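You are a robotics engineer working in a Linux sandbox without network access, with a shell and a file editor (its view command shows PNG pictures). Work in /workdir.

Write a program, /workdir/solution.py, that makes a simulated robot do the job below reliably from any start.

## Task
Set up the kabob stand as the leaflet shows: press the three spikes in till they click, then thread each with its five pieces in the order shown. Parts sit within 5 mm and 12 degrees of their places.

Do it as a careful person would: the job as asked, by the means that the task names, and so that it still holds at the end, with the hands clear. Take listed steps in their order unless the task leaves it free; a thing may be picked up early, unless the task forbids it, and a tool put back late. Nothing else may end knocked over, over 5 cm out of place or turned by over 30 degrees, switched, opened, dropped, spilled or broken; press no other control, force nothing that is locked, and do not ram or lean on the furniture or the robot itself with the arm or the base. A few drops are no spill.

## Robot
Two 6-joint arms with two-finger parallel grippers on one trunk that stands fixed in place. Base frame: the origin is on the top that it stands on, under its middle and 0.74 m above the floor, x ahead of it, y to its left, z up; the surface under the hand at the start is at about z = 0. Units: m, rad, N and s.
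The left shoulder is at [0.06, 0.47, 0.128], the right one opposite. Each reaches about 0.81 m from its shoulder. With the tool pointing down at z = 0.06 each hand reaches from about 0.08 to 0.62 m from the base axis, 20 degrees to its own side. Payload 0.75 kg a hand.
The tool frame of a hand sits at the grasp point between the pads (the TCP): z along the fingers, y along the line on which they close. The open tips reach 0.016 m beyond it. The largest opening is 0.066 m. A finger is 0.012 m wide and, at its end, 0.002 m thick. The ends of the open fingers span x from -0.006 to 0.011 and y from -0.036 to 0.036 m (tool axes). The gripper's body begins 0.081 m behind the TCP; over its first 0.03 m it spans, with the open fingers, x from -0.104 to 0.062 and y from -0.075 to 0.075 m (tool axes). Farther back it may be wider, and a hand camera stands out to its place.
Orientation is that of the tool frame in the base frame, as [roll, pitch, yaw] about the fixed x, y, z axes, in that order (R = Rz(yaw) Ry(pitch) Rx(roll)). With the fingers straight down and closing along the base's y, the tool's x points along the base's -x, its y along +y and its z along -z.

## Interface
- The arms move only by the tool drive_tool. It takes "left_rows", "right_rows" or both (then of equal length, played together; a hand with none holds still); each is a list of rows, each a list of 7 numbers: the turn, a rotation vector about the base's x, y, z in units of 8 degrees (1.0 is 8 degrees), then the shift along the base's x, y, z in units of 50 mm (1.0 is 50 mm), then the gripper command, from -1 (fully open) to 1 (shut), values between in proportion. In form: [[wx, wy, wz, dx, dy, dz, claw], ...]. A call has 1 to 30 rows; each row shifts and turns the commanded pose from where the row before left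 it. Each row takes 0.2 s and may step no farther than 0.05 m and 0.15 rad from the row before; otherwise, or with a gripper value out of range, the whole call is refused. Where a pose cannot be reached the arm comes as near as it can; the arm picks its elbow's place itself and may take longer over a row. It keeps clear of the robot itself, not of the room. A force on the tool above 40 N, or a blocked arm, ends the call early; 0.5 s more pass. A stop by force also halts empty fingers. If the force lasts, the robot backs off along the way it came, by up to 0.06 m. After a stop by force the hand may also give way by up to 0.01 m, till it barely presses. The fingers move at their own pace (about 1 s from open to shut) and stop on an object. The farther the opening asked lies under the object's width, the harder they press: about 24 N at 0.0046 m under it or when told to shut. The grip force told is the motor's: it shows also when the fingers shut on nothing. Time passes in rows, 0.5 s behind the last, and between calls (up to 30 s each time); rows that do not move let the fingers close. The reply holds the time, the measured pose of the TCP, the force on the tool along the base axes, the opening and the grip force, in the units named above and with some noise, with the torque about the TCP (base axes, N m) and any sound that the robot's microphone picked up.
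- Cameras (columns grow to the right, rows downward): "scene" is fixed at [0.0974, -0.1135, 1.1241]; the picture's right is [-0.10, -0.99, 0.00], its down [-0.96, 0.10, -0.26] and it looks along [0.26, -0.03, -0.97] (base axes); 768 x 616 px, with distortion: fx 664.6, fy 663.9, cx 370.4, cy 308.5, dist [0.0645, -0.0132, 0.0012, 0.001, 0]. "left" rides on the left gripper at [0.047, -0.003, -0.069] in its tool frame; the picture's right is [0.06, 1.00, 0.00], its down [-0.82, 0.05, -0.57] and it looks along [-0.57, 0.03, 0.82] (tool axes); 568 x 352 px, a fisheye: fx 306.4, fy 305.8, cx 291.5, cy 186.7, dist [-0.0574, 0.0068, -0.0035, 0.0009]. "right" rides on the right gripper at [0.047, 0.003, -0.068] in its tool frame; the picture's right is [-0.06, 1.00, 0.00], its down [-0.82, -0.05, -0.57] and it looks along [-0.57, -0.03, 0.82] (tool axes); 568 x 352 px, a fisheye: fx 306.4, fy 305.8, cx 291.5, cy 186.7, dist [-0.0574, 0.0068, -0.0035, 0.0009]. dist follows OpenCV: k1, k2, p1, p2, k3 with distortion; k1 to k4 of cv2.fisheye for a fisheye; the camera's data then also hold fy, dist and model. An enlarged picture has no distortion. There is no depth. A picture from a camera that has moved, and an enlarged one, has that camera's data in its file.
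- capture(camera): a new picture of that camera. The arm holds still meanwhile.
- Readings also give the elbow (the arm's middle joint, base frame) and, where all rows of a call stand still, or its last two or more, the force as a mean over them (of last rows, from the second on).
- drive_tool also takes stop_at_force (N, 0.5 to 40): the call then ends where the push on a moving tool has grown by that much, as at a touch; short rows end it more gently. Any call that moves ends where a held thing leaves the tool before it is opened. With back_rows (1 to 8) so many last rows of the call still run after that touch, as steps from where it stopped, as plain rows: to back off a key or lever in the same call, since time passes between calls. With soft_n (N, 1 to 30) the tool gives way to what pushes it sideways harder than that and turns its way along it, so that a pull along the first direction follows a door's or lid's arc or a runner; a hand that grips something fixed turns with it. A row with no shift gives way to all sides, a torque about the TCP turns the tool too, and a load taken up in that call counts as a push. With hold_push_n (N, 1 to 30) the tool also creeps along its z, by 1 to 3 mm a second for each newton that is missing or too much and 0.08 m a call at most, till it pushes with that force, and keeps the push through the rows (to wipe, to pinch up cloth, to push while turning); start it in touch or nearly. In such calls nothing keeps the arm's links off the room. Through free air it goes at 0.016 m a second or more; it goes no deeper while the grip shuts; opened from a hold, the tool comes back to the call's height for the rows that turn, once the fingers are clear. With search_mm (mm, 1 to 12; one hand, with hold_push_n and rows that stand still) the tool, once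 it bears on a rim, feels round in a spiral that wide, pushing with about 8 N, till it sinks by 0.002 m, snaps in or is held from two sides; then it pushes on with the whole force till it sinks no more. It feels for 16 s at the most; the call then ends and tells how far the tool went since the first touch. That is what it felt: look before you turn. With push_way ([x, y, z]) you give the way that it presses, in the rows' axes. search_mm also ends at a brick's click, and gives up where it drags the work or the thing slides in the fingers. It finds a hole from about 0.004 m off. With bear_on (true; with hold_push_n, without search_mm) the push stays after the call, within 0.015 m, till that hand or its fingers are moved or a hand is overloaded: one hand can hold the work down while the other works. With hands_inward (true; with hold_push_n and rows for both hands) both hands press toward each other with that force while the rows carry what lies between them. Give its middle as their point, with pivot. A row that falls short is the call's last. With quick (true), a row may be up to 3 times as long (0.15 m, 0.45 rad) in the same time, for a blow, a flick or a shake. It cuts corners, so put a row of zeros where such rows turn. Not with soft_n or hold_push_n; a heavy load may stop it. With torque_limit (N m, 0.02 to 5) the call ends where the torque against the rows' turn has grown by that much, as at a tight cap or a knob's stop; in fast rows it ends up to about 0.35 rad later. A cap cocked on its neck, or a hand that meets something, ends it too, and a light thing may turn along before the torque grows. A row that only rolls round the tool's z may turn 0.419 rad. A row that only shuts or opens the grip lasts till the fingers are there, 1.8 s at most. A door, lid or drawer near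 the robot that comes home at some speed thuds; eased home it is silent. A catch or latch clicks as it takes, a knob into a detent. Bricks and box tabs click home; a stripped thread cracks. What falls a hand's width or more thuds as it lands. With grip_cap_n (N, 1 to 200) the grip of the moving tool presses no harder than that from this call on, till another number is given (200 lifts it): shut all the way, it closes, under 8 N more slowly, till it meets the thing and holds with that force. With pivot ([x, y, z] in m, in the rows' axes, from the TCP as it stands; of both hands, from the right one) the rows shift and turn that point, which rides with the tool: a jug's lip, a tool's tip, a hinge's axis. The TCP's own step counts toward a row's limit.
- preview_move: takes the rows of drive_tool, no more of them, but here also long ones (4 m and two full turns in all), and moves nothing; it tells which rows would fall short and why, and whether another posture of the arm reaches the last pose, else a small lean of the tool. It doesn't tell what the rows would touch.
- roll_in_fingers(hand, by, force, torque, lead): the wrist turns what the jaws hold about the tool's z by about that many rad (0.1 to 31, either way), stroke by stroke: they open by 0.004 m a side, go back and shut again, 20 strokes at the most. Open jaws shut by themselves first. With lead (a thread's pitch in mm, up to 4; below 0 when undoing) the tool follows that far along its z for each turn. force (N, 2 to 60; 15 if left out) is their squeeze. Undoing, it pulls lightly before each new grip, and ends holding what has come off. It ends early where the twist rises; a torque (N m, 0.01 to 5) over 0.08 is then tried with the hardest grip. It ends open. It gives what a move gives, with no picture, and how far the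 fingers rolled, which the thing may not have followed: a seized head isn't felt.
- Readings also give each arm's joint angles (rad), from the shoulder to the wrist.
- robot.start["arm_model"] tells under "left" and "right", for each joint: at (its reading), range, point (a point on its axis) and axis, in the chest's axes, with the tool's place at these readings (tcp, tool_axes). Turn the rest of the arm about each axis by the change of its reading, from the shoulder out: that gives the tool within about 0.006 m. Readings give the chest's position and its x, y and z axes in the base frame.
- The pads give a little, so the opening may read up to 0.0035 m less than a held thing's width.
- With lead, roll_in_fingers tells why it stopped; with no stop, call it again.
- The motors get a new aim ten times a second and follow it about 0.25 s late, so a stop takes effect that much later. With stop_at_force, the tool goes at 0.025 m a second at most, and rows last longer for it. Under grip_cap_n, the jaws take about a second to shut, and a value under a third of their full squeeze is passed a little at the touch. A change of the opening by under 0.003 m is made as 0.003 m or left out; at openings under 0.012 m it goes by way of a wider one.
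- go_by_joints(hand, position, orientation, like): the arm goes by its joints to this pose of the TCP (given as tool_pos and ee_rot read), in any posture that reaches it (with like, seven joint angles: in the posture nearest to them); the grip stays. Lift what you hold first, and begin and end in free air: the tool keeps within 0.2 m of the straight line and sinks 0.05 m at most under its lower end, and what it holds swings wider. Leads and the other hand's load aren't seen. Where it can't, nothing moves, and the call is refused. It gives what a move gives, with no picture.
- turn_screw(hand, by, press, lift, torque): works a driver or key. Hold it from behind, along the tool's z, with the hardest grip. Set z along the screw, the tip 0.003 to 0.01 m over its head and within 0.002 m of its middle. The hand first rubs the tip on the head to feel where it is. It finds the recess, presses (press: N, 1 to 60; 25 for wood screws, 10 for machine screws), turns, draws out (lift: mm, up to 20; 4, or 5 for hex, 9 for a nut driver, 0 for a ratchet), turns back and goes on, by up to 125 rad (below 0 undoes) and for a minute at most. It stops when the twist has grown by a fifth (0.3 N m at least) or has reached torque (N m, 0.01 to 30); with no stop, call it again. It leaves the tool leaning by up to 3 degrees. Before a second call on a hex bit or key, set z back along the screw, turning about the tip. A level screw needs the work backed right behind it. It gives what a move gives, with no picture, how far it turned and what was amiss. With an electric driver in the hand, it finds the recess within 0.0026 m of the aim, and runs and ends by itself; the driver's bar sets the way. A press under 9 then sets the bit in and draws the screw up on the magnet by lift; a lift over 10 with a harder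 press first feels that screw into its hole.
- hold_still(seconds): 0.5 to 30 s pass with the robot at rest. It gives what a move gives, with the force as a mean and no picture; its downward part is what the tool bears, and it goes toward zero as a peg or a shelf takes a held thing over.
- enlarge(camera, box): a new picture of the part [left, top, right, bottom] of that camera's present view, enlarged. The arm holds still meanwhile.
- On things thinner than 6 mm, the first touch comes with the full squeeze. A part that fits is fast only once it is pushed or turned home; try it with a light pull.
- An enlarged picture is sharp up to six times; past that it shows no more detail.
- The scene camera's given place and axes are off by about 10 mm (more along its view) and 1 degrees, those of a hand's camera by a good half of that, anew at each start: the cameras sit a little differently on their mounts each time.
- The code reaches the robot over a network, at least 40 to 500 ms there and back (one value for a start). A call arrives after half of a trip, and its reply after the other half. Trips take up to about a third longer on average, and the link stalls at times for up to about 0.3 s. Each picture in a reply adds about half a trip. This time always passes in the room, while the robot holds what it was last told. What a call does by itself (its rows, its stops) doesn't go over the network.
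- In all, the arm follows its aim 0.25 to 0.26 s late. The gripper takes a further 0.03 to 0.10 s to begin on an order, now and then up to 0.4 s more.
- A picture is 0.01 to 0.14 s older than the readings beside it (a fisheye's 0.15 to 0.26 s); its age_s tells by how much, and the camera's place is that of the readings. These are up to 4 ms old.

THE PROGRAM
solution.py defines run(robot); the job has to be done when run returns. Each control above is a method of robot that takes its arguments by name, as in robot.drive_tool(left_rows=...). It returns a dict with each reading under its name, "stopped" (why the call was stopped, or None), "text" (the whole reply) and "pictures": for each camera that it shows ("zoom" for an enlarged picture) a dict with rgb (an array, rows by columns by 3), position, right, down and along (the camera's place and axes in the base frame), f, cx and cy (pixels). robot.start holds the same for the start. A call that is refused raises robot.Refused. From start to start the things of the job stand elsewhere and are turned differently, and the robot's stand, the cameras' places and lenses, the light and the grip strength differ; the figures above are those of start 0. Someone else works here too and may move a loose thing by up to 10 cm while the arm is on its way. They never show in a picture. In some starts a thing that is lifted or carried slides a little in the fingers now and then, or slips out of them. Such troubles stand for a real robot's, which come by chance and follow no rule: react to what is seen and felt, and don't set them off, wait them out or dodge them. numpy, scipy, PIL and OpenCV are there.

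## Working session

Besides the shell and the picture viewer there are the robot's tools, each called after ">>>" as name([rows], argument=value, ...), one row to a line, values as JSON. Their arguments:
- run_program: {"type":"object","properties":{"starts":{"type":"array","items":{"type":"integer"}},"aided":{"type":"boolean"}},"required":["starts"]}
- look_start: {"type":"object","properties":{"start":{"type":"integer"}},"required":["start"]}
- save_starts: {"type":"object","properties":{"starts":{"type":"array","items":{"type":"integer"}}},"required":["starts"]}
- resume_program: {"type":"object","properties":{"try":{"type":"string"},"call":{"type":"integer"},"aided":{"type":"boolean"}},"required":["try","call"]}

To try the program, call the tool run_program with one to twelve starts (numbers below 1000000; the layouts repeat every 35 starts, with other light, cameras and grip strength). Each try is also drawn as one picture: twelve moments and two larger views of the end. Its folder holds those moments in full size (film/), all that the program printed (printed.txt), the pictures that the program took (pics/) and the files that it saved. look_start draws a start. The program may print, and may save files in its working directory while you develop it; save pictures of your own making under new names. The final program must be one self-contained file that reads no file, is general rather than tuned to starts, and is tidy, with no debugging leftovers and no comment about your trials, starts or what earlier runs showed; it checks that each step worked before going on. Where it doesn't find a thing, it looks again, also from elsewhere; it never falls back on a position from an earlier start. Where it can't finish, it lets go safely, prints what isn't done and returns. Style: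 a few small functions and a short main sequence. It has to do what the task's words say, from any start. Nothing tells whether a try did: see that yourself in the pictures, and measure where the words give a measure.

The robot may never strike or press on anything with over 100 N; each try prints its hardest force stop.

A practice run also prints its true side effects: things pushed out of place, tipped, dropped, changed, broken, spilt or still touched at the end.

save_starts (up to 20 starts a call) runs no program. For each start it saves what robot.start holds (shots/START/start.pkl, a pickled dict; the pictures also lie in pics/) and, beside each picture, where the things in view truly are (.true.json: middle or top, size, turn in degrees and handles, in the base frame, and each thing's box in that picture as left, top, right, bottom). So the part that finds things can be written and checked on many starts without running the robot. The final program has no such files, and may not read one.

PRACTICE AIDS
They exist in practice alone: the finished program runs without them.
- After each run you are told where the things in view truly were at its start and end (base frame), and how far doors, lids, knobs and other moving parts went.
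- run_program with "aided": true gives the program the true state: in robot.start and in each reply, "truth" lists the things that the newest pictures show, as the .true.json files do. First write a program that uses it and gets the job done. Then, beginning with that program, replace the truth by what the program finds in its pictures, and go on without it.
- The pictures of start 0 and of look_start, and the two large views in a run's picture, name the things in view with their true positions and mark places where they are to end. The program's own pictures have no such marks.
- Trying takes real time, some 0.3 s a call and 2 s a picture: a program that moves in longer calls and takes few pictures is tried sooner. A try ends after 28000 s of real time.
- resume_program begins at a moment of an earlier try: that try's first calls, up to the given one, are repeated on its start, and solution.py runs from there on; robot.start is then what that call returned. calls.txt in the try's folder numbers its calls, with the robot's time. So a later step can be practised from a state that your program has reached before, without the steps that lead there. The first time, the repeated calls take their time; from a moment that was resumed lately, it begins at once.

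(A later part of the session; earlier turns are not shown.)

View /workdir/dev/a.png

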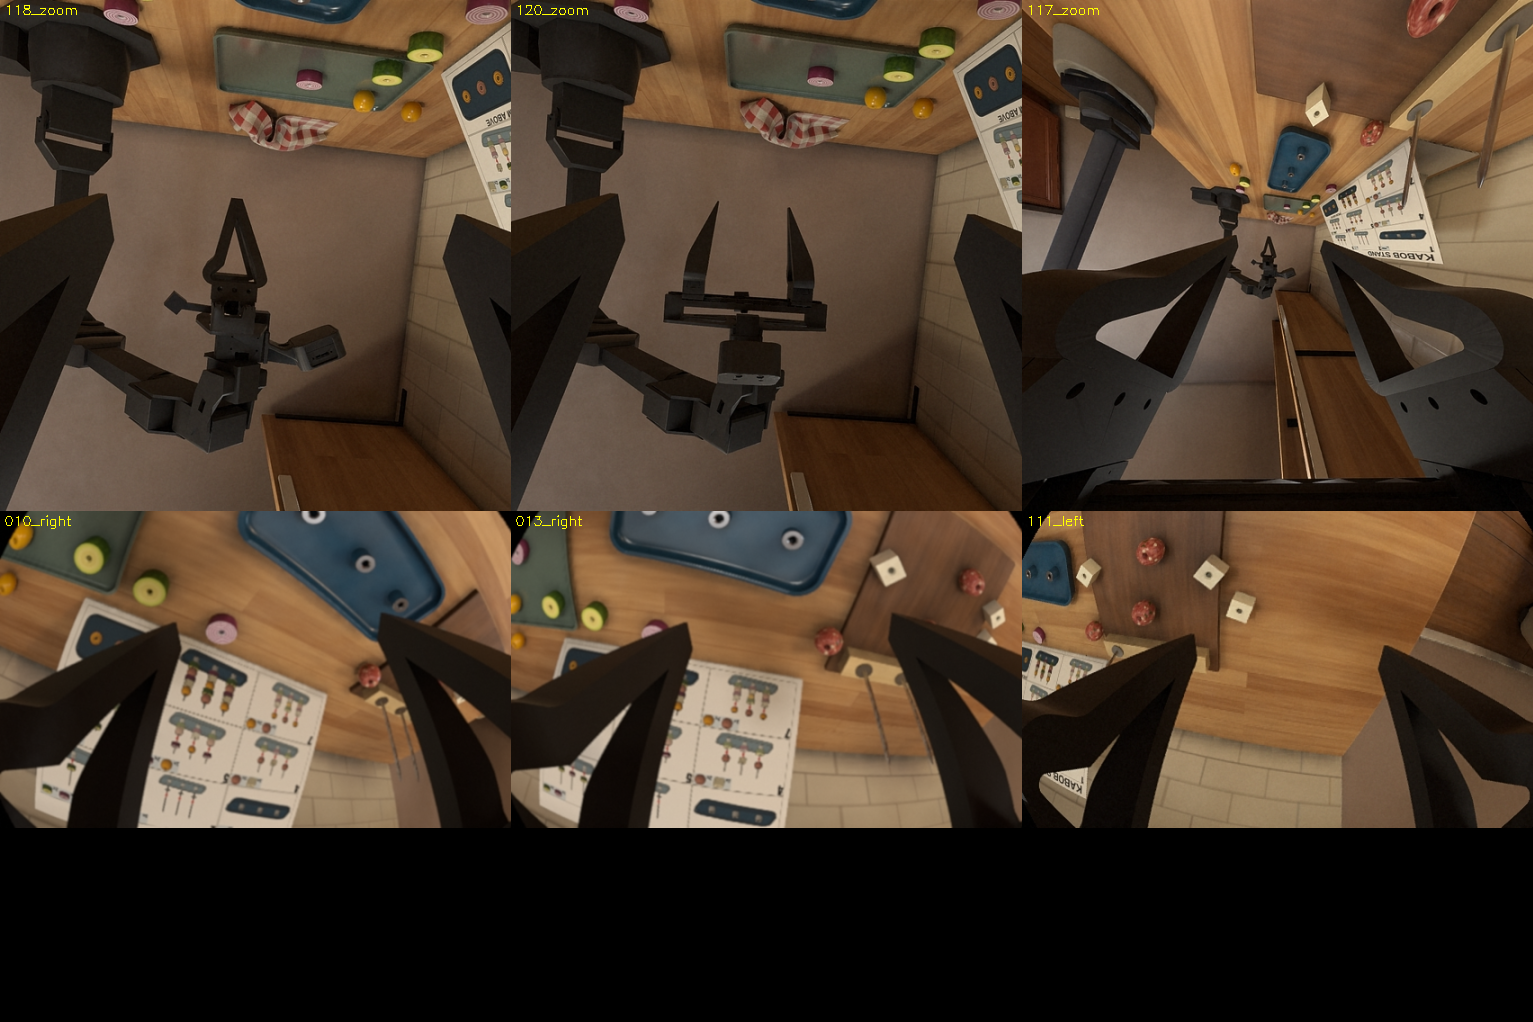

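```bash
cd /workdir; cat > dev/camfit.py <<'E'
import pickle,numpy as np,cv2,sys
from scipy.spatial.transform import Rotation as Rot
from scipy.optimize import least_squares
def camR(p): 
    U,_,V=np.linalg.svd(np.array([p['right'],p['down'],p['along']]).T);return U@V
def proj(p,Xc):
    m=p.get('model')
    x,y,z=Xc.T
    if m=='fisheye':
        r=np.hypot(x,y);th=np.arctan2(r,z);k=p['dist'];td=th*(1+k[0]*th**2+k[1]*th**4+k[2]*th**6+k[3]*th**8)
        return np.c_[p['f']*td*x/r+p['cx'],p['fy']*td*y/r+p['cy']]
    if m=='radial':
        K=np.array([[p['f'],0,p['cx']],[0,p['fy'],p['cy']],[0,0,1]])
        return cv2.projectPoints(Xc.astype(float),np.zeros(3),np.zeros(3),K,np.array(p['dist']))[0][:,0]
    return np.c_[p['f']*x/z+p['cx'],p['f']*y/z+p['cy']]
def shape(t):
    a=np.linspace(0,2*np.pi,24,endpoint=False);r=t['size'][0]/2;h=t['size'][2]/2
    if 'cube' in t['name']:
        P=np.array([[i*r,j*r,k*h] for i in(-1,1) for j in(-1,1) for k in(-1,1)])@Rot.from_euler('z',t['yaw'],degrees=True).as_matrix().T
    elif 'wheel' in t['name']: P=np.vstack([np.c_[r*np.cos(a),r*np.sin(a),a*0+z] for z in(-h,h)])
    else: P=np.vstack([np.c_[np.sqrt(r*r-z*z)*np.cos(a),np.sqrt(r*r-z*z)*np.sin(a),a*0+z] for z in np.linspace(-h,h,7)])
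    return P+t['centre']
def usable(p,truth):
    H,W=p['rgb'].shape[:2]
    return [t for t in truth if 'box' in t and 'drip' not in t['name'] and t['tilt']==0 and t['box'][0]>2 and t['box'][1]>2 and t['box'][2]<W-3 and t['box'][3]<H-3]
def boxres(p,T,R,c):
    o=[]
    for t in T:
        uv=proj(p,(shape(t)-c)@R);b=np.array(t['box'],float)
        o.append(np.r_[uv.min(0)-b[:2],uv.max(0)-b[2:]])
    return np.array(o)
def fit(p,truth):
    T=usable(p,truth)
    if len(T)<4: return None
    R0,c0=camR(p),np.array(p['position'])
    f=lambda x:(boxres(p,T,Rot.from_rotvec(x[:3]).as_matrix()@R0,c0+x[3:])-[1.0,1.0,-1.0,-1.0]).ravel()
    s=least_squares(f,np.zeros(6),loss='soft_l1',f_scale=3);s=least_squares(f,s.x,loss='cauchy',f_scale=.7)
    return s.x,s.fun.reshape(-1,4),R0
if __name__=='__main__':
    log=pickle.load(open(sys.argv[1],'rb'))
    for e in log:
        if e['h']=='z':continue
        p=e['cap']['pictures'][e['h']];o=fit(p,e['cap']['truth'])
        if o is None: continue
        x,res,R0=o
        s=''
        if e['h']!='scene':
            h=e['h'];Rt=Rot.from_euler('xyz',e['r'][h+'_ee_rot']).as_matrix();tcp=np.array(e['r'][h+'_tool_pos'])
            dt=p['position']+x[3:]+Rot.from_rotvec(x[:3]).apply(tcp-p['position'])-tcp
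            s=f"tool rot {np.degrees(x[:3]@Rt).round(1)} dTCP {(dt*1000).round(0)} tool {(dt@Rt*1000).round(0)} q {np.round(e['r'][h+'_joint angles'],1)[[0,1,3,4,5,6]]}"
        print(e['h'][0],len(res),np.median(abs(res)).round(1),np.degrees(x[:3]).round(1),s)
E
python3 dev/camfit.py runs/006_start0/log.pkl
```

```text
(no output)
```

```bash
cd /workdir; python3 -c "
import pickle
log=pickle.load(open('runs/006_start0/log.pkl','rb'))
for e in log[:3]: print(e['h'],e['cap'].keys(),e['cap']['truth'][:4])
print(log[1]['r']['truth'][:2]); print(log[0]['start']['truth'][:3])
"; ls runs/006_start0/pics | head -20; head -20 runs/006_start0/calls.txt
```

```text
scene dict_keys(['stopped', 'text', 'taken', 'truth', 'pictures']) [{'name': 'iron drip pan', 'centre': [0.347, -0.149, 0.013], 'size': [0.26, 0.13, 0.026], 'yaw': -97.0, 'tilt': 0, 'foot_top_z': [0.0, 0.026]}, {'name': 'zucchini wheel', 'centre': [0.488, -0.413, 0.014], 'size': [0.042, 0.042, 0.02], 'yaw': -97.0, 'tilt': 0, 'foot_top_z': [0.004, 0.024]}, {'name': 'beef meatball', 'centre': [0.32, 0.169, 0.028], 'size': [0.038, 0.038, 0.032], 'yaw': -10.0, 'tilt': 0, 'foot_top_z': [0.012, 0.044]}, {'name': 'red onion wheel', 'centre': [0.525, -0.223, 0.009], 'size': [0.04, 0.04, 0.017], 'yaw': 171.0, 'tilt': 0, 'foot_top_z': [0.0, 0.017]}]
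right dict_keys(['stopped', 'text', 'taken', 'truth', 'pictures']) [{'name': 'iron drip pan', 'centre': [0.347, -0.149, 0.013], 'size': [0.26, 0.13, 0.026], 'yaw': -97.0, 'tilt': 0, 'foot_top_z': [0.0, 0.026]}, {'name': 'zucchini wheel', 'centre': [0.488, -0.413, 0.014], 'size': [0.042, 0.042, 0.02], 'yaw': -97.0, 'tilt': 0, 'foot_top_z': [0.004, 0.024]}, {'name': 'beef meatball', 'centre': [0.32, 0.169, 0.028], 'size': [0.038, 0.038, 0.032], 'yaw': -10.0, 'tilt': 0, 'foot_top_z': [0.012, 0.044]}, {'name': 'red onion wheel', 'centre': [0.525, -0.223, 0.009], 'size': [0.04, 0.04, 0.017], 'yaw': 171.0, 'tilt': 0, 'foot_top_z': [0.0, 0.017]}]
right dict_keys(['stopped', 'text', 'taken', 'truth', 'pictures']) [{'name': 'iron drip pan', 'centre': [0.347, -0.149, 0.013], 'size': [0.26, 0.13, 0.026], 'yaw': -97.0, 'tilt': 0, 'foot_top_z': [0.0, 0.026]}, {'name': 'zucchini wheel', 'centre': [0.488, -0.413, 0.014], 'size': [0.042, 0.042, 0.02], 'yaw': -97.0, 'tilt': 0, 'foot_top_z': [0.004, 0.024]}, {'name': 'beef meatball', 'centre': [0.32, 0.169, 0.028], 'size': [0.038, 0.038, 0.032], 'yaw': -10.0, 'tilt': 0, 'foot_top_z': [0.012, 0.044]}, {'name': 'red onion wheel', 'centre': [0.525, -0.223, 0.009], 'size': [0.04, 0.04, 0.017], 'yaw': 171.0, 'tilt': 0, 'foot_top_z': [0.0, 0.017]}]
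[{'name': 'iron drip pan', 'centre': [0.347, -0.149, 0.013], 'size': [0.26, 0.13, 0.026], 'yaw': -97.0, 'tilt': 0, 'foot_top_z': [0.0, 0.026]}, {'name': 'zucchini wheel', 'centre': [0.488, -0.413, 0.014], 'size': [0.042, 0.042, 0.02], 'yaw': -97.0, 'tilt': 0, 'foot_top_z': [0.004, 0.024]}]
[{'name': 'iron drip pan', 'centre': [0.347, -0.149, 0.013], 'size': [0.26, 0.13, 0.026], 'yaw': -97.0, 'tilt': 0, 'foot_top_z': [0.0, 0.026]}, {'name': 'zucchini wheel', 'centre': [0.488, -0.413, 0.014], 'size': [0.042, 0.042, 0.02], 'yaw': -97.0, 'tilt': 0, 'foot_top_z': [0.004, 0.024]}, {'name': 'beef meatball', 'centre': [0.32, 0.169, 0.028], 'size': [0.038, 0.038, 0.032], 'yaw': -10.0, 'tilt': 0, 'foot_top_z': [0.012, 0.044]}]
000_left.json
000_left.png
000_right.json
000_right.png
000_scene.json
000_scene.png
006_scene.json
006_scene.png
008_right.json
008_right.png
010_right.json
010_right.png
013_right.json
013_right.png
015_right.json
015_right.png
017_right.json
017_right.png
020_right.json
020_right.png
1 1.2 s drive_tool
2 2.0 s drive_tool
3 5.0 s drive_tool
4 7.5 s drive_tool
5 7.6 s capture
6 10.7 s drive_tool
7 10.8 s capture
8 12.4 s drive_tool
9 12.5 s capture
10 14.3 s drive_tool
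11 14.4 s capture
12 16.6 s drive_tool
13 16.7 s capture
14 19.1 s drive_tool
15 19.2 s capture
16 21.6 s drive_tool
17 21.7 s capture
18 23.8 s drive_tool
19 23.8 s capture
20 25.5 s drive_tool
```

```bash
cd /workdir; cat > dev/camfit2.py <<'E'
from camfit import *
import json
for h in ('scene','left','right'):
  for i in range(0,35,2 if h!='scene' else 5):
    d=pickle.load(open(f'/workdir/shots/{i}/start.pkl','rb'));p=d['pictures'][h]
    o=fit(p,json.load(open(f'/workdir/shots/{i}/pics/000_{h}.true.json'))['things'])
    if o is None: continue
    x,res,R0=o;s=(x[3:]*1000).round(0)
    if h!='scene':
        Rt=Rot.from_euler('xyz',d[h+'_ee_rot']).as_matrix();tcp=np.array(d[h+'_tool_pos'])
        dt=p['position']+x[3:]+Rot.from_rotvec(x[:3]).apply(tcp-p['position'])-tcp
        s=f"dcam {s} dTCP {(dt*1000).round(0)} q0 {d[h+'_joint angles'][0]} cam {((p['position']-tcp)@Rt*1000).round(1)}"
    print(h[0],i,len(res),np.median(abs(res)).round(1),np.median(res,0).round(1),np.degrees(x[:3]).round(1),s)
E
cd dev; python3 camfit2.py
```

```text
s 0 13 1.0 [-1.  -0.9  0.6  1. ] [-0.6  3.2 -0.3] [62. 28. -1.]
s 5 13 1.0 [-1.5 -1.2  0.7  0.8] [-1.5  1.3  0.1] [33. 25. 17.]
s 10 15 1.0 [-0.5 -1.3  1.2  0.9] [ 0.3 -0.4  0.2] [-15.  10.  20.]
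s 15 13 0.8 [-0.6 -1.3  1.   0.8] [-0.9  1.2 -0.4] [18. -0. 11.]
s 20 14 0.9 [-1.1 -0.9  0.9  0.7] [-1.7  0.7 -0.6] [17. 24. 28.]
s 25 14 0.8 [-0.6 -1.5  1.2  0.5] [-0.8 -0.2 -0.8] [ 1. -2. 12.]
s 30 14 0.9 [-1.  -1.   0.8  0.7] [ 0.3 -1.  -0.1] [  1. -12.   6.]
l 0 6 0.5 [-0.  -0.3 -0.   0.3] [-3.3 -0.8  1.8] dcam [-13.  -4.  -5.] dTCP [-13.  -6.  -5.] q0 0.925 cam [ 46.5  -3.7 -68.2]
l 2 9 1.0 [-0.1 -0.3  1.5  0.2] [ 1.5  0.  -1.6] dcam [-16.   2.   2.] dTCP [-16.   3.   2.] q0 1.061 cam [ 46.7  -2.5 -67.8]
l 12 5 0.4 [-0.1  1.1  0.1 -0.3] [-3.3 -4.8  0.5] dcam [-31.   5.  -4.] dTCP [-26.   2.   0.] q0 0.951 cam [ 47.7  -3.5 -68. ]
l 14 5 0.6 [-0.1  0.1  0.2  0.4] [-2.4  4.5  0.3] dcam [18.  9.  6.] dTCP [12.  6.  3.] q0 0.885 cam [ 46.6  -1.9 -68. ]
l 16 5 0.8 [-0.5  0.   0.3  3.7] [ 2.8 -1.7 -1. ] dcam [-4. 23. -3.] dTCP [-2. 25. -1.] q0 0.909 cam [ 47.5  -1.7 -68. ]
l 18 4 0.5 [ 0.3 -0.  -0.3  0.1] [ 2.3 -8.5  5.7] dcam [-50. -34. -16.] dTCP [-41. -26.  -8.] q0 0.347 cam [ 46.2  -3.4 -68.1]
l 20 4 0.3 [-0.   0.  -0.1  0.1] [ 0.6  1.3 -0.8] dcam [-7.  9.  8.] dTCP [-8.  9.  7.] q0 1.107 cam [ 48.   -2.1 -68.3]
l 22 5 0.5 [-0.2 -0.2  0.4  0.1] [-2.5  0.5  7.7] dcam [-11.   8.  -1.] dTCP [-12.  11.  -2.] q0 0.916 cam [ 46.   -2.6 -67.8]
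l 24 6 0.3 [-0.9 -0.3  0.2  0.2] [1.6 3.  3.7] dcam [13.  3. -8.] dTCP [  9.   8. -11.] q0 0.871 cam [ 48.   -2.9 -67.9]
l 26 4 0.2 [-0.3  0.1  1.2  3.8] [-0.3  1.5  1. ] dcam [-5. -0. 26.] dTCP [-7. -0. 25.] q0 0.913 cam [ 46.3  -3.2 -67.8]
l 28 5 1.4 [ 0.   2.   0.1 -0.1] [-0.9 -2.6 -2. ] dcam [ -8.   9. -17.] dTCP [ -4.   6. -15.] q0 0.44 cam [ 47.5  -3.5 -68.5]
l 30 4 0.4 [ 0.  -0.4  0.  -0.1] [-0.3 -1.6  0.8] dcam [-12.   0.  -4.] dTCP [-10.   1.  -2.] q0 0.932 cam [ 46.8  -3.5 -68.1]
r 0 6 0.8 [-0.3 -1.2  0.2  1.3] [-1.5  0.8 -2.1] dcam [11. -4. -4.] dTCP [10. -8. -4.] q0 0.86 cam [ 45.3   3.1 -68.4]
r 2 10 0.7 [-0.1  0.4  0.1 -0.3] [-3.8 -1.4  1.4] dcam [-1. -0. -7.] dTCP [ 1. -3. -5.] q0 0.855 cam [ 48.1   4.  -68.2]
r 4 8 0.8 [-0.3 -0.2  0.3  0.6] [-2.  -1.9  1.6] dcam [-18.  -2.   5.] dTCP [-16.  -3.   7.] q0 0.899 cam [ 47.    4.2 -68.1]
r 6 4 0.4 [ 1.6  2.5 -0.2 -0.1] [-0.1  0.5 -0.1] dcam [-13.   7.   3.] dTCP [-14.   7.   2.] q0 0.686 cam [ 45.7   4.  -68.5]
r 8 4 0.4 [ 1.8  0.5 -0.2  0.1] [-3.   2.7 -1.6] dcam [16.  6. 12.] dTCP [13.  1. 10.] q0 0.211 cam [ 46.4   3.6 -68.3]
r 10 7 1.4 [ 0.1 -0.6  1.5  0.2] [-0.8  1.6 -1.4] dcam [12. -1.  8.] dTCP [10. -3.  6.] q0 0.887 cam [ 48.4   3.5 -68.5]
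r 12 5 0.7 [-0.1 -0.7 -0.3 -0. ] [-2.  -3.6  0.1] dcam [-11.   0.  -1.] dTCP [-6. -2.  3.] q0 0.51 cam [ 46.1   1.5 -68.4]
r 14 6 0.4 [ 0.   0.4 -0.  -0.3] [ 1.1 -0.8 -1. ] dcam [-9.  4.  2.] dTCP [-8.  5.  3.] q0 0.901 cam [ 47.8   3.5 -68.3]
r 16 8 0.9 [-0.4  0.2 -0.2 -0.2] [-1.  -2.7  5. ] dcam [ -0. -10.  -4.] dTCP [ 3. -6. -1.] q0 0.874 cam [ 48.1   2.5 -68.5]
r 18 6 0.6 [-0.1  0.8 -0.4  0.1] [-0.7 -5.8  2.3] dcam [-25.   6. -10.] dTCP [-18.   7.  -6.] q0 0.967 cam [ 45.8   4.4 -68.4]
r 20 8 1.0 [-0.   1.4 -0.4  0.2] [-0.   1.3  0.6] dcam [ 4. -6. -1.] dTCP [ 3. -5. -2.] q0 0.658 cam [ 48.5   2.  -68.1]
r 22 8 0.9 [ 0.3  2.6 -0.4 -0.2] [ 0.2 -3.7  3.5] dcam [-11.  -2. -21.] dTCP [ -6.   2. -18.] q0 0.881 cam [ 46.7   4.8 -68.3]
r 24 6 0.9 [ 0.5  2.3 -0.3  0. ] [ 1.1  0.2 -1.3] dcam [-4.  0.  5.] dTCP [-4.  0.  4.] q0 0.942 cam [ 47.6   1.3 -68.7]
r 26 6 0.8 [-0.  -0.   0.9  2. ] [0.8 0.1 4.8] dcam [-3. -2.  1.] dTCP [-3.  3.  1.] q0 0.702 cam [ 46.3   4.2 -68.8]
r 28 7 0.6 [-0.2 -0.1 -0.1  0.2] [ 4.1  2.2 -1.5] dcam [ 1. -4. 12.] dTCP [-2. -1. 10.] q0 1.122 cam [ 46.4   1.5 -68.2]
r 30 9 1.4 [ 0.4  3.1 -0.2  0.1] [ 0.1 -4.7 -1.1] dcam [-22.  15. -10.] dTCP [-16.  14.  -6.] q0 0.887 cam [ 45.5   2.9 -68.4]
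r 32 4 0.2 [-0.1 -0.   0.2  0.1] [1.3 1.3 1.6] dcam [ 1. -1.  7.] dTCP [-0.  2.  6.] q0 1.047 cam [ 46.1   3.6 -68.3]
```

```bash
cd /workdir/dev; cat > crops.py <<'E'
from camfit import *
import json
rows=[]
for i in range(0,35,3):
    d=pickle.load(open(f'/workdir/shots/{i}/start.pkl','rb'));row=[]
    for h in ('scene','left','right'):
        p=d['pictures'][h];T=usable(p,json.load(open(f'/workdir/shots/{i}/pics/000_{h}.true.json'))['things'])
        for name in ('zucc','red o','yellow','beef','paneer'):
            c=[t for t in T if t['name'].startswith(name)]
            im=np.zeros((96,96,3),np.uint8)
            if c:
                b=max(c,key=lambda t:t['box'][2]-t['box'][0])['box'];s=int(max(b[2]-b[0],b[3]-b[1])*1.5)
                im=cv2.resize(cv2.getRectSubPix(p['rgb'],(s,s),((b[0]+b[2])/2,(b[1]+b[3])/2)),(96,96),interpolation=cv2.INTER_CUBIC)
            row.append(im)
    rows.append(np.hstack(row))
cv2.imwrite('a.png',np.vstack(rows)[:,:,::-1])
E
python3 crops.py; cat > tilted.py <<'E'
from camfit import *
import json
out=[]
for i in range(35):
    d=pickle.load(open(f'/workdir/shots/{i}/start.pkl','rb'));seen=set()
    for h in ('left','scene','right'):
        p=d['pictures'][h];H,W=p['rgb'].shape[:2]
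        for t in json.load(open(f'/workdir/shots/{i}/pics/000_{h}.true.json'))['things']:
            if t['tilt'] and 'box' in t and t['box'][0]>2 and t['box'][1]>2 and t['box'][2]<W-3 and t['box'][3]<H-3 and tuple(t['centre']) not in seen:
                seen.add(tuple(t['centre']));b=t['box'];s=int(max(b[2]-b[0],b[3]-b[1])*3)
                im=cv2.resize(cv2.getRectSubPix(p['rgb'],(s,s),((b[0]+b[2])/2,(b[1]+b[3])/2)),(180,180),interpolation=cv2.INTER_CUBIC)
                cv2.putText(im,f"{i}{h[0]} t{t['tilt']} z{t['centre'][2]}",(2,14),0,.45,(255,255,0),1);out.append(im)
while len(out)%8: out.append(out[0]*0)
cv2.imwrite('b.png',np.vstack([np.hstack(out[i:i+8]) for i in range(0,len(out),8)])[:,:,::-1])
E
python3 tilted.py
```

```text
(no output)
```

View /workdir/dev/a.png

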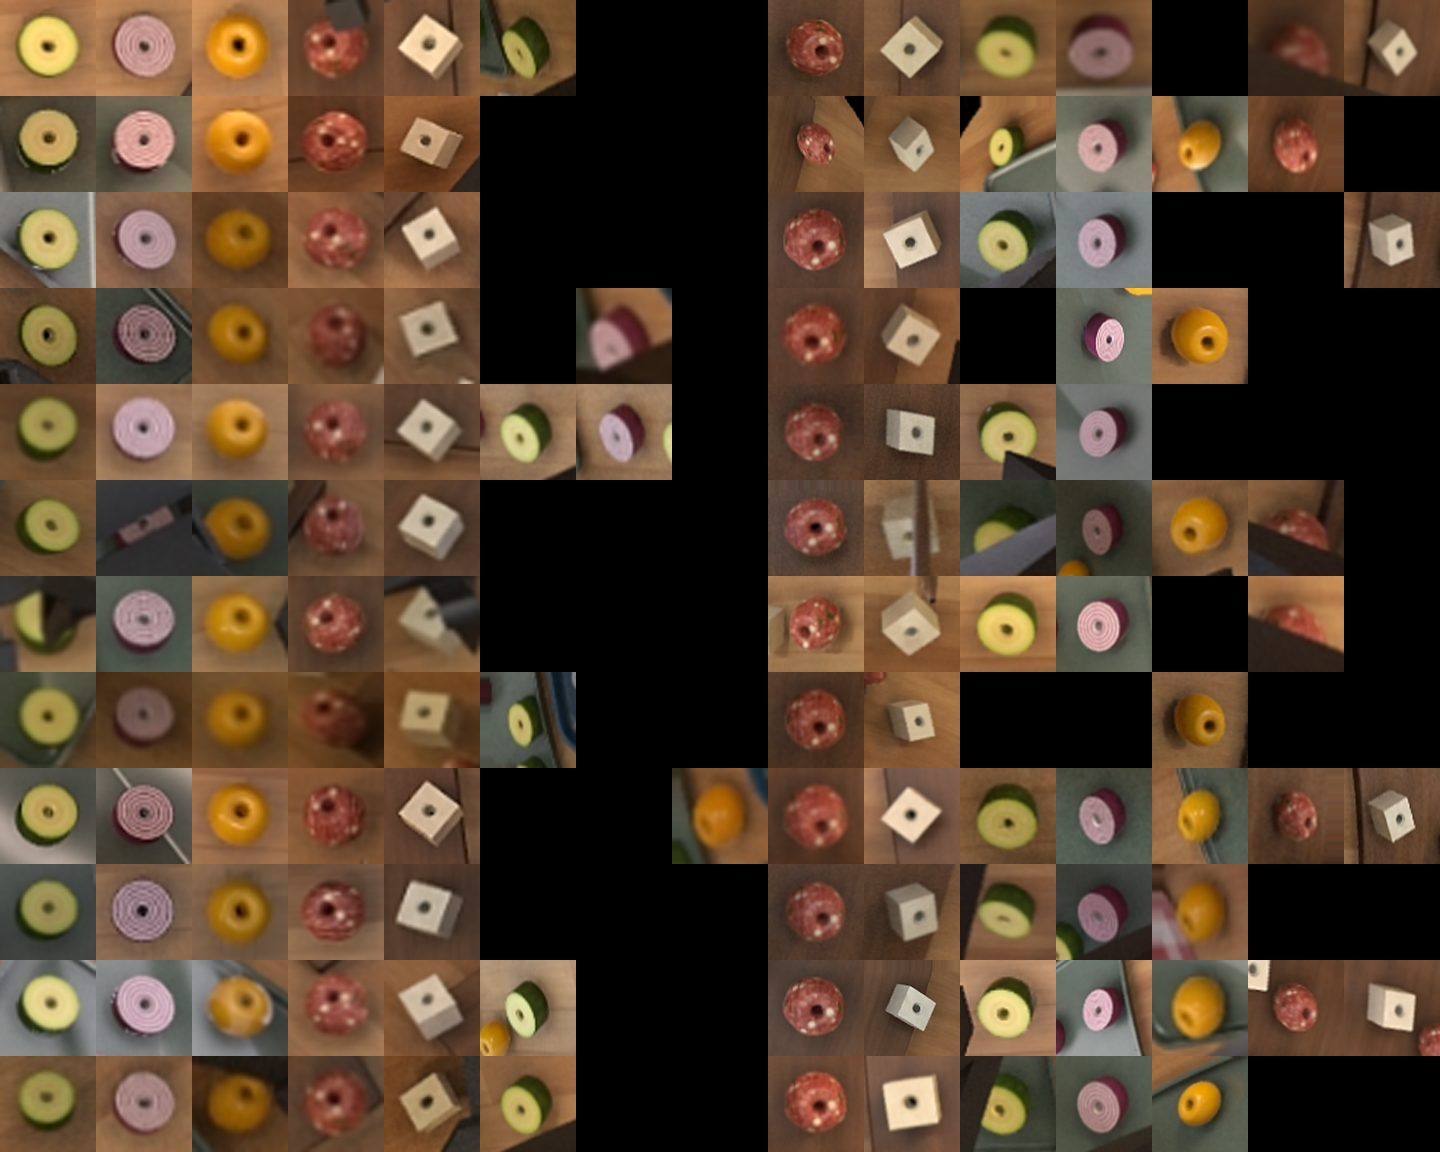

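View /workdir/dev/b.png

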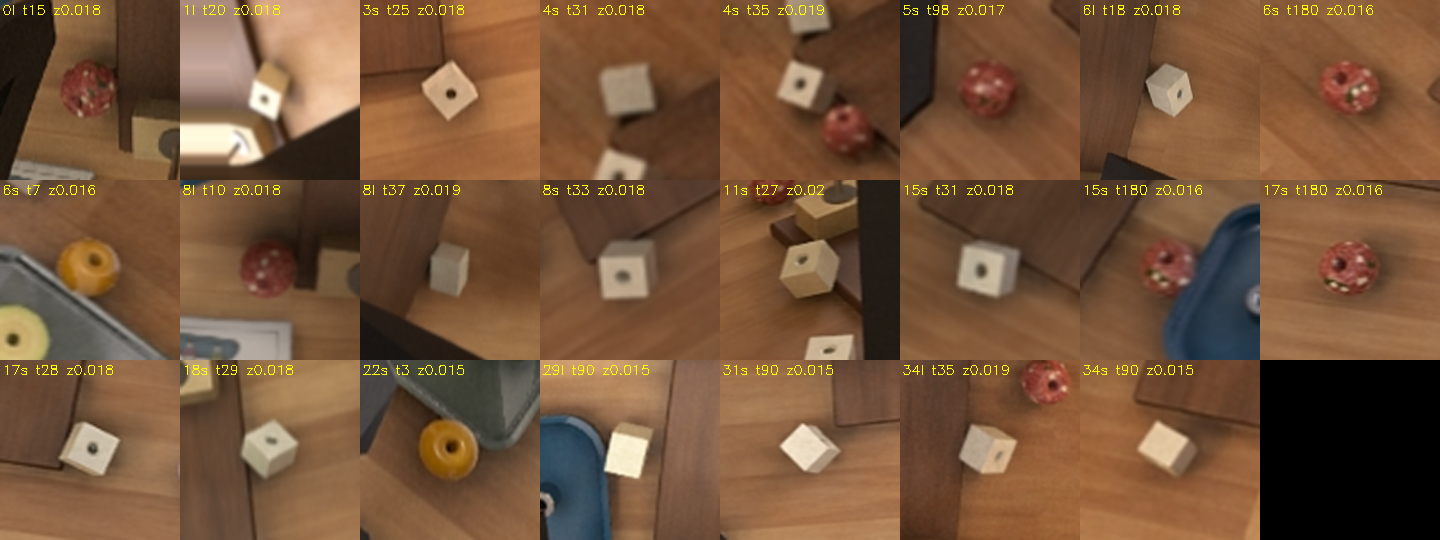

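```bash
cd /workdir/dev; cat > colors.py <<'E'
from camfit import *
import json
def chroma(rgb):
    L=np.log(rgb.astype(np.float32)+6);return np.dstack([L[...,0]-L[...,1],L[...,2]-L[...,1],L.mean(2)])
def wood(c):
    m=(c[...,0]>.2)&(c[...,0]<.65)&(c[...,1]<-.2)&(c[...,1]>-.95)&(c[...,2]>3.9)
    v=c[m];h,ex,ey=np.histogram2d(v[:,0],v[:,1],bins=30)
    from scipy.ndimage import gaussian_filter
    i,j=np.unravel_index(gaussian_filter(h,1.2).argmax(),h.shape)
    k=(abs(v[:,0]-ex[i])<.06)&(abs(v[:,1]-ey[j])<.08)
    return np.median(v[k],0)
col={'zucc':(0,200,0),'red ':(255,0,255),'yell':(0,160,255),'beef':(0,0,255),'pane':(0,0,0),'iron':(255,0,0)}
im=np.full((800,1400,3),255,np.uint8);W=[]
for k,rel in enumerate((0,1)):
  for i in range(35):
    d=pickle.load(open(f'/workdir/shots/{i}/start.pkl','rb'))
    for h in ('scene','left','right'):
        p=d['pictures'][h];c=chroma(p['rgb']);w=wood(c);W.append(w)
        T=usable(p,json.load(open(f'/workdir/shots/{i}/pics/000_{h}.true.json'))['things'])
        P=lambda v:(int(k*700+350+v[0]*330),int(300-v[1]*220))
        cv2.circle(im,P(w-rel*w),2,(0,80,140),-1)
        for t in T:
            b=np.array(t['box']);s=(b[2:]-b[:2])*.28
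            if min(s)<5: continue
            v=np.median(c[int(b[1]+s[1]):int(b[3]-s[1]),int(b[0]+s[0]):int(b[2]-s[0])].reshape(-1,3),0)
            cv2.circle(im,P(v-rel*w),2,col[t['name'][:4]],-1)
  for a in np.arange(-1,1.1,.5):
    cv2.line(im,P([a,-3]),P([a,2]),(200,200,200));cv2.putText(im,str(a),P([a,1.2]),0,.4,(0,0,0))
  for a in np.arange(-2,1.1,.5):
    cv2.line(im,P([-1,a]),P([1,a]),(200,200,200));cv2.putText(im,str(a),P([-1,a]),0,.4,(0,0,0))
cv2.imwrite('a.png',im);print(np.percentile(W,[0,5,50,95,100],axis=0))
E
python3 colors.py
```

```text
[[ 0.21597528 -0.53551817  4.28265619]
 [ 0.26045513 -0.49995565  4.40345812]
 [ 0.33811283 -0.41028452  4.60963106]
 [ 0.40826273 -0.28141236  4.80266571]
 [ 0.44731188 -0.21130896  4.93952703]]
```

View /workdir/dev/a.png

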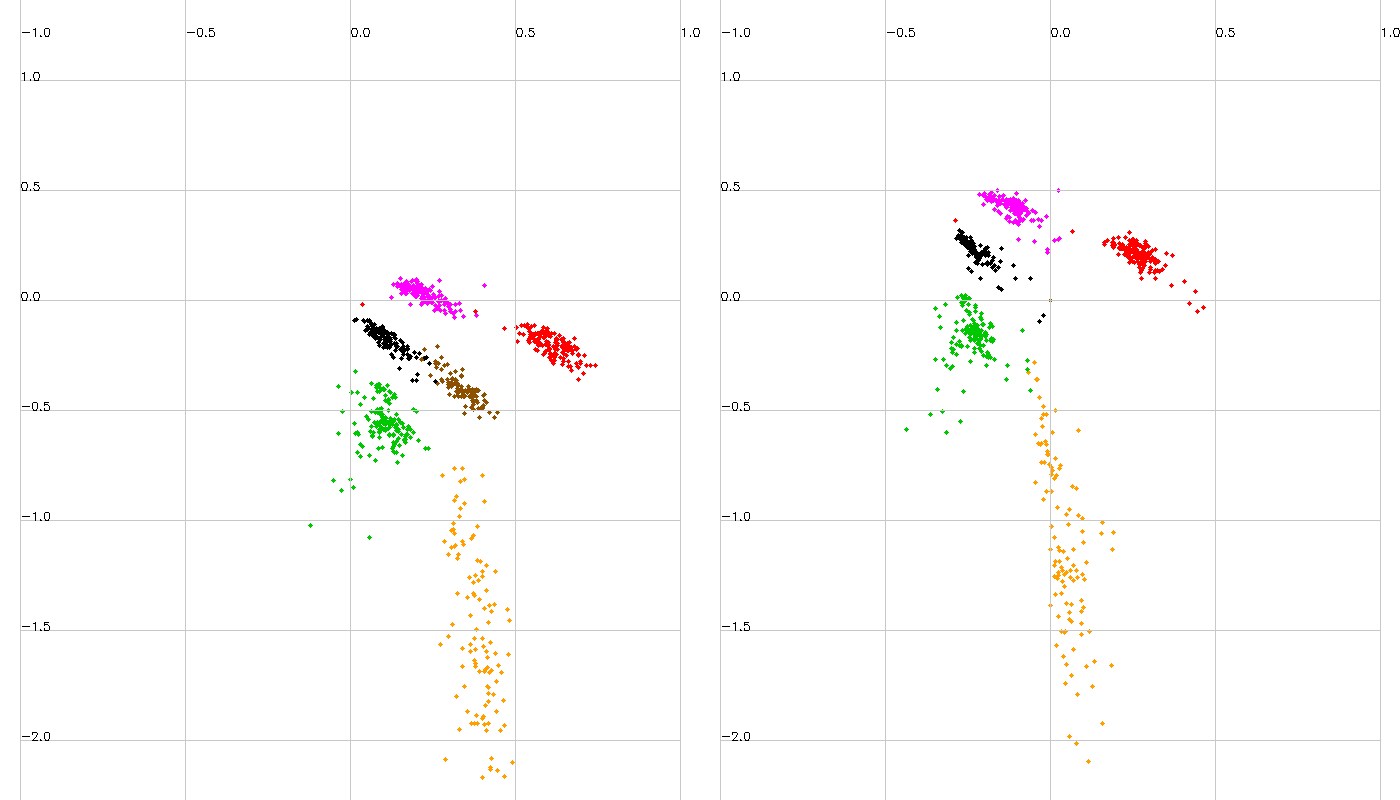

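```bash
cd /workdir/dev; cat > ident.py <<'E'
from camfit import *
def chroma(rgb):
    L=np.log(cv2.GaussianBlur(rgb.astype(np.float32),(0,0),.7)+6);return L[...,0]-L[...,1],L[...,2]-L[...,1],L.mean(2)
def masks(rgb):
    u,v,l=chroma(rgb)
    return {'zucc':(u+v<-.3)&(u<.22)&(v<-.3)&(l>2.8),'red ':(u+v>.12)&(v>-.15)&(u>.08)&(l>3.3),'yell':(v<-.72)&(u>.2)&(l>3.7),'beef':(u+v>.22)&(u>.42)&(l>3.5),'pane':(u<.22)&(abs(u+v+.07)<.12)&(l>4.6)}
def cen(P):
    m=cv2.moments(cv2.convexHull(np.float32(P)));return np.array([m['m10'],m['m01']])/max(m['m00'],1e-9),m['m00']
def obs(p,truth):
    M=masks(p['rgb']);H,W=p['rgb'].shape[:2];B={}
    for k,m in M.items():
        m=cv2.morphologyEx(m.astype(np.uint8),cv2.MORPH_OPEN,np.ones((3,3)))
        B[k]=[cen(c[:,0]) for c in cv2.findContours(m,cv2.RETR_EXTERNAL,cv2.CHAIN_APPROX_NONE)[0] if len(c)>30 and c.min()>0 and c[:,0,0].max()<W-1 and c[:,0,1].max()<H-1]
    R,c=camR(p),np.array(p['position']);O=[]
    for t in truth:
        if 'drip' in t['name'] or t['tilt']:continue
        Xc=(shape(t)-c)@R
        if Xc[:,2].min()<.03:continue
        q,a=cen(proj(p,Xc))
        C=[(np.linalg.norm(b[0]-q),b) for b in B[t['name'][:4]] if .72<b[1]/a<1.15]
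        if C and min(C,key=lambda x:x[0])[0]<40: O.append((shape(t),min(C,key=lambda x:x[0])[1][0]))
    return O
def res(p,O,R,c): return np.array([cen(proj(p,(S-c)@R))[0]-q for S,q in O]).ravel()
def fk(m,q,dq):
    R=np.eye(3);t=np.zeros(3);ax=[];pt=[]
    for j in range(7):
        a=np.array(m['axis'][j]);P=np.array(m['point'][j])+[0,0,.128]
        ax.append(R@a);pt.append(R@P+t)
        Rj=Rot.from_rotvec(a*(q[j]+dq[j]-m['at'][j])).as_matrix()
        t=R@(P-Rj@P)+t;R=R@Rj
    return R@np.array(m['tool_axes']).T,R@(np.array(m['tcp'])+[0,0,.128])+t,np.array(ax),np.array(pt)
if __name__=='__main__':
  log=pickle.load(open(sys.argv[1],'rb'));AM=log[0]['start']['arm_model']
  for e in log[1:]:
    if e['h']=='z':continue
    h=e['h'];p=e['cap']['pictures'][h];O=obs(p,e['cap']['truth'])
    if len(O)<6: continue
    R0,c0=camR(p),np.array(p['position'])
    f=lambda x:res(p,O,Rot.from_rotvec(x[:3]).as_matrix()@R0,c0+x[3:])
    s=least_squares(f,np.zeros(6),loss='soft_l1',diff_step=None,jac='3-point',x_scale=.01) if 0 else None
    def jac(x): return np.array([(f(x+d)-f(x-d))/2e-3 for d in np.eye(6)*1e-3]).T
    s=least_squares(f,np.zeros(6),jac,loss='soft_l1');s=least_squares(f,s.x,jac,loss='cauchy',f_scale=.7);x=s.x
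    Rt=Rot.from_euler('xyz',e['r'][h+'_ee_rot']).as_matrix();tcp=np.array(e['r'][h+'_tool_pos']);q=e['r'][h+'_joint angles']
    dt=c0+x[3:]+Rot.from_rotvec(x[:3]).apply(tcp-c0)-tcp
    Rf,tf,ax,pt=fk(AM[h],q,np.zeros(7))
    print(h[0],len(O),np.median(abs(s.fun)).round(1),np.degrees(x[:3]).round(1),f"tool {np.degrees(x[:3]@Rt).round(1)} dTCP {(dt*1000).round(0)} q {np.round(q,1)[[0,1,3,4,5,6]]} fk {np.linalg.norm(tf-tcp)*1000:.1f}")
E
python3 ident.py ../runs/006_start0/log.pkl;python3 ident.py ../runs/006_start2/log.pkl
```

```text
r 6 0.3 [-1.5  1.4 -1.3] tool [0.9 1.7 1.4] dTCP [12. -8. -5.] q [ 0.5 -0.5  2.1  0.   1.5  0.2] fk 0.4
r 6 0.2 [-1.2 -0.6 -1.8] tool [1.  1.  1.7] dTCP [ 7.  3. -9.] q [ 1.2  0.   1.6  0.   1.5 -0.2] fk 0.3
r 7 0.2 [-0.4  1.7 -1.4] tool [-0.4  1.6  1.5] dTCP [14. -7. -7.] q [ 0.3 -0.5  1.9  0.1  1.7 -0.3] fk 0.3
r 6 0.3 [-1.3 -2.4 -2.3] tool [2.1 1.  2.7] dTCP [ -4.   5. -14.] q [ 0.9 -0.1  1.6 -0.   1.8 -0.6] fk 0.6
r 6 0.2 [-1.9 -0.3 -1.6] tool [1. 1. 2.] dTCP [ 9. -5. -8.] q [0.9 0.4 0.9 0.1 2.2 0.2] fk 0.5
r 8 0.3 [-1.4  0.1 -1.9] tool [0.1 1.4 1.9] dTCP [ 7.  3. -7.] q [ 0.7 -0.2  1.6 -0.   1.8 -0.6] fk 0.4
l 9 0.2 [-3.   0.8  2.5] tool [-0.1 -3.1 -2.4] dTCP [-7. -4. -3.] q [ 0.9  0.2  1.1  0.2  1.7 -0.7] fk 0.8
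l 6 0.2 [-3.3  0.5  1.8] tool [ 2.9 -2.1 -1.3] dTCP [-8. -5. -7.] q [0.9 0.  1.3 0.  2.  0.1] fk 0.2
l 7 0.1 [-3.4 -0.3  1.9] tool [ 2.8 -2.3 -1.5] dTCP [-8. -4. -7.] q [ 0.7 -0.   1.4  0.   1.9  0.1] fk 0.4
l 6 0.2 [-2.8 -0.3  2. ] tool [ 0.8 -2.8 -1.8] dTCP [-9. -6. -5.] q [ 0.7 -0.1  1.5 -0.   1.8 -0.5] fk 0.4
l 9 0.3 [-3.1  0.8  1.7] tool [ 1.8 -2.4 -2.2] dTCP [-8. -5. -2.] q [ 0.9  0.2  1.1  0.1  1.6 -0.1] fk 0.4
l 10 0.6 [-3.4  0.1  1.8] tool [ 2.9 -0.7 -2.4] dTCP [-16.  -7.  -3.] q [ 1.  -0.2  1.7 -0.1  1.5  0.8] fk 0.4
l 8 0.3 [-3.1  0.8  1.8] tool [ 3.1 -0.7 -1.8] dTCP [-10.  -7.  -5.] q [1.  0.  1.3 0.  1.8 0.5] fk 0.3
l 6 0.2 [-2.1 -0.5  2.7] tool [ 0.3 -1.9 -2.9] dTCP [-1. -5.  8.] q [ 0.2 -0.7  2.1  0.2  1.5 -0.6] fk 0.5
l 8 0.1 [-3.3  1.6  1.9] tool [ 3.1 -1.7 -2.1] dTCP [-7. -7. -4.] q [ 1.  -0.2  1.6  0.   1.7  0.1] fk 0.6
l 11 0.2 [-3.1  0.3  2.7] tool [-0.5 -3.1 -2.7] dTCP [-8. -6. -1.] q [ 0.7 -0.4  1.9  0.3  1.4 -0.8] fk 0.7
l 7 0.2 [-3.6 -0.3  1.2] tool [ 3.2 -1.6 -1.5] dTCP [-14.  -4.  -6.] q [ 1.1  0.3  0.9 -0.   1.8  0.7] fk 0.6
l 10 0.2 [-2.8  0.7  2. ] tool [ 0.9 -2.8 -2. ] dTCP [-11.  -5.  -4.] q [ 1.   0.1  1.3  0.   1.7 -0.4] fk 0.5
r 7 0.2 [-3.4 -1.1  1.7] tool [ 2.6  1.2 -2.7] dTCP [ 2. -5. -6.] q [ 0.6 -0.3  1.9  0.   1.2 -0.1] fk 0.6
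r 9 0.3 [-3.1 -1.3  1.1] tool [ 3.1 -0.3 -1.7] dTCP [ 4. -5. -1.] q [ 1.   0.3  1.1 -0.1  1.6  0.7] fk 0.3
r 9 0.3 [-3.4 -0.4  2. ] tool [ 3.4  0.7 -1.8] dTCP [ 4. -7. -1.] q [ 0.6 -0.5  2.1  0.   1.6  0.3] fk 0.4
r 7 0.1 [-3.5  0.2  1.3] tool [ 2.7  2.1 -1.6] dTCP [ 2. -5. -2.] q [ 0.3 -0.5  1.9  0.   1.7 -0.3] fk 0.1
r 6 0.1 [-3.1 -1.2  1.9] tool [ 3.3  1.  -1.6] dTCP [ 5. -6. -2.] q [0.9 0.1 1.5 0.  1.6 0.2] fk 0.2
r 8 0.3 [-3.5 -1.3  1.6] tool [ 3.2 -0.4 -2.4] dTCP [ 4. -4. -3.] q [ 0.9  0.1  1.6 -0.2  1.3  0.7] fk 0.5
r 9 0.1 [-3.3 -0.9  1.5] tool [ 3.5 -0.  -1. ] dTCP [ 3. -5. -2.] q [0.8 0.3 1.1 0.1 1.9 0.6] fk 0.6
r 6 0.1 [-2.9 -1.5  2. ] tool [ 3.7  0.4 -0.7] dTCP [ 4. -6. -1.] q [0.9 0.  1.6 0.1 1.9 0.3] fk 0.2
r 8 0.2 [-2.7 -0.9  1.3] tool [ 2.9  1.2 -0.4] dTCP [ 4. -5. -0.] q [0.9 0.4 0.9 0.1 2.2 0.2] fk 0.5
r 7 0.2 [-2.6 -1.5  1.4] tool [ 2.   2.2 -1.3] dTCP [ 3. -8. -3.] q [ 0.7 -0.2  1.6 -0.   1.8 -0.6] fk 0.6
r 9 0.2 [-3.3 -1.4  1.3] tool [ 3.2 -0.8 -1.9] dTCP [ 4. -6. -2.] q [ 0.9 -0.2  1.6 -0.1  1.5  0.7] fk 0.1
l 7 0.1 [-0.7  1.2 -1.7] tool [ 1.4 -0.8  1.4] dTCP [ 7. 11.  2.] q [ 0.9  0.2  1.1  0.2  1.7 -0.7] fk 0.3
l 8 0.1 [-1.   1.9 -1.6] tool [1.6 1.  1.9] dTCP [-2. 10.  7.] q [ 0.7 -0.   1.4  0.   1.9  0.1] fk 0.4
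l 6 0.2 [-1.   1.6 -1.6] tool [ 1.8 -0.3  1.7] dTCP [ 1. 10.  5.] q [ 0.7 -0.1  1.5 -0.   1.8 -0.5] fk 0.1
l 6 0.2 [ 0.5  1.1 -1.1] tool [-0.   1.2  1.2] dTCP [-13.  10.   2.] q [ 1.  -0.2  1.7 -0.1  1.5  0.7] fk 0.2
l 9 0.2 [ 0.   1.3 -1.6] tool [1.1 0.8 1.5] dTCP [-2. 12.  4.] q [ 1.  -0.2  1.5  0.   1.7  0.1] fk 0.3
l 6 0.2 [-1.1  1.  -1.4] tool [ 1.5 -0.9  0.9] dTCP [ 4. 10.  3.] q [ 0.7 -0.4  1.9  0.3  1.4 -0.8] fk 0.4
l 9 0.2 [ 0.2  1.5 -1.8] tool [0.5 1.5 1.8] dTCP [-6. 12.  2.] q [ 1.   0.3  0.9 -0.   1.8  0.7] fk 0.2
l 8 0.1 [-0.2  1.6 -1.5] tool [ 1.6 -0.   1.4] dTCP [ 4. 11.  5.] q [ 1.   0.1  1.3  0.   1.7 -0.4] fk 0.3
l 6 0.3 [ 0.2  1.4 -1.2] tool [-0.1  1.4  1.2] dTCP [-15.   4.   6.] q [ 0.6 -0.5  1.9 -0.1  1.6  0.7] fk 0.3
```

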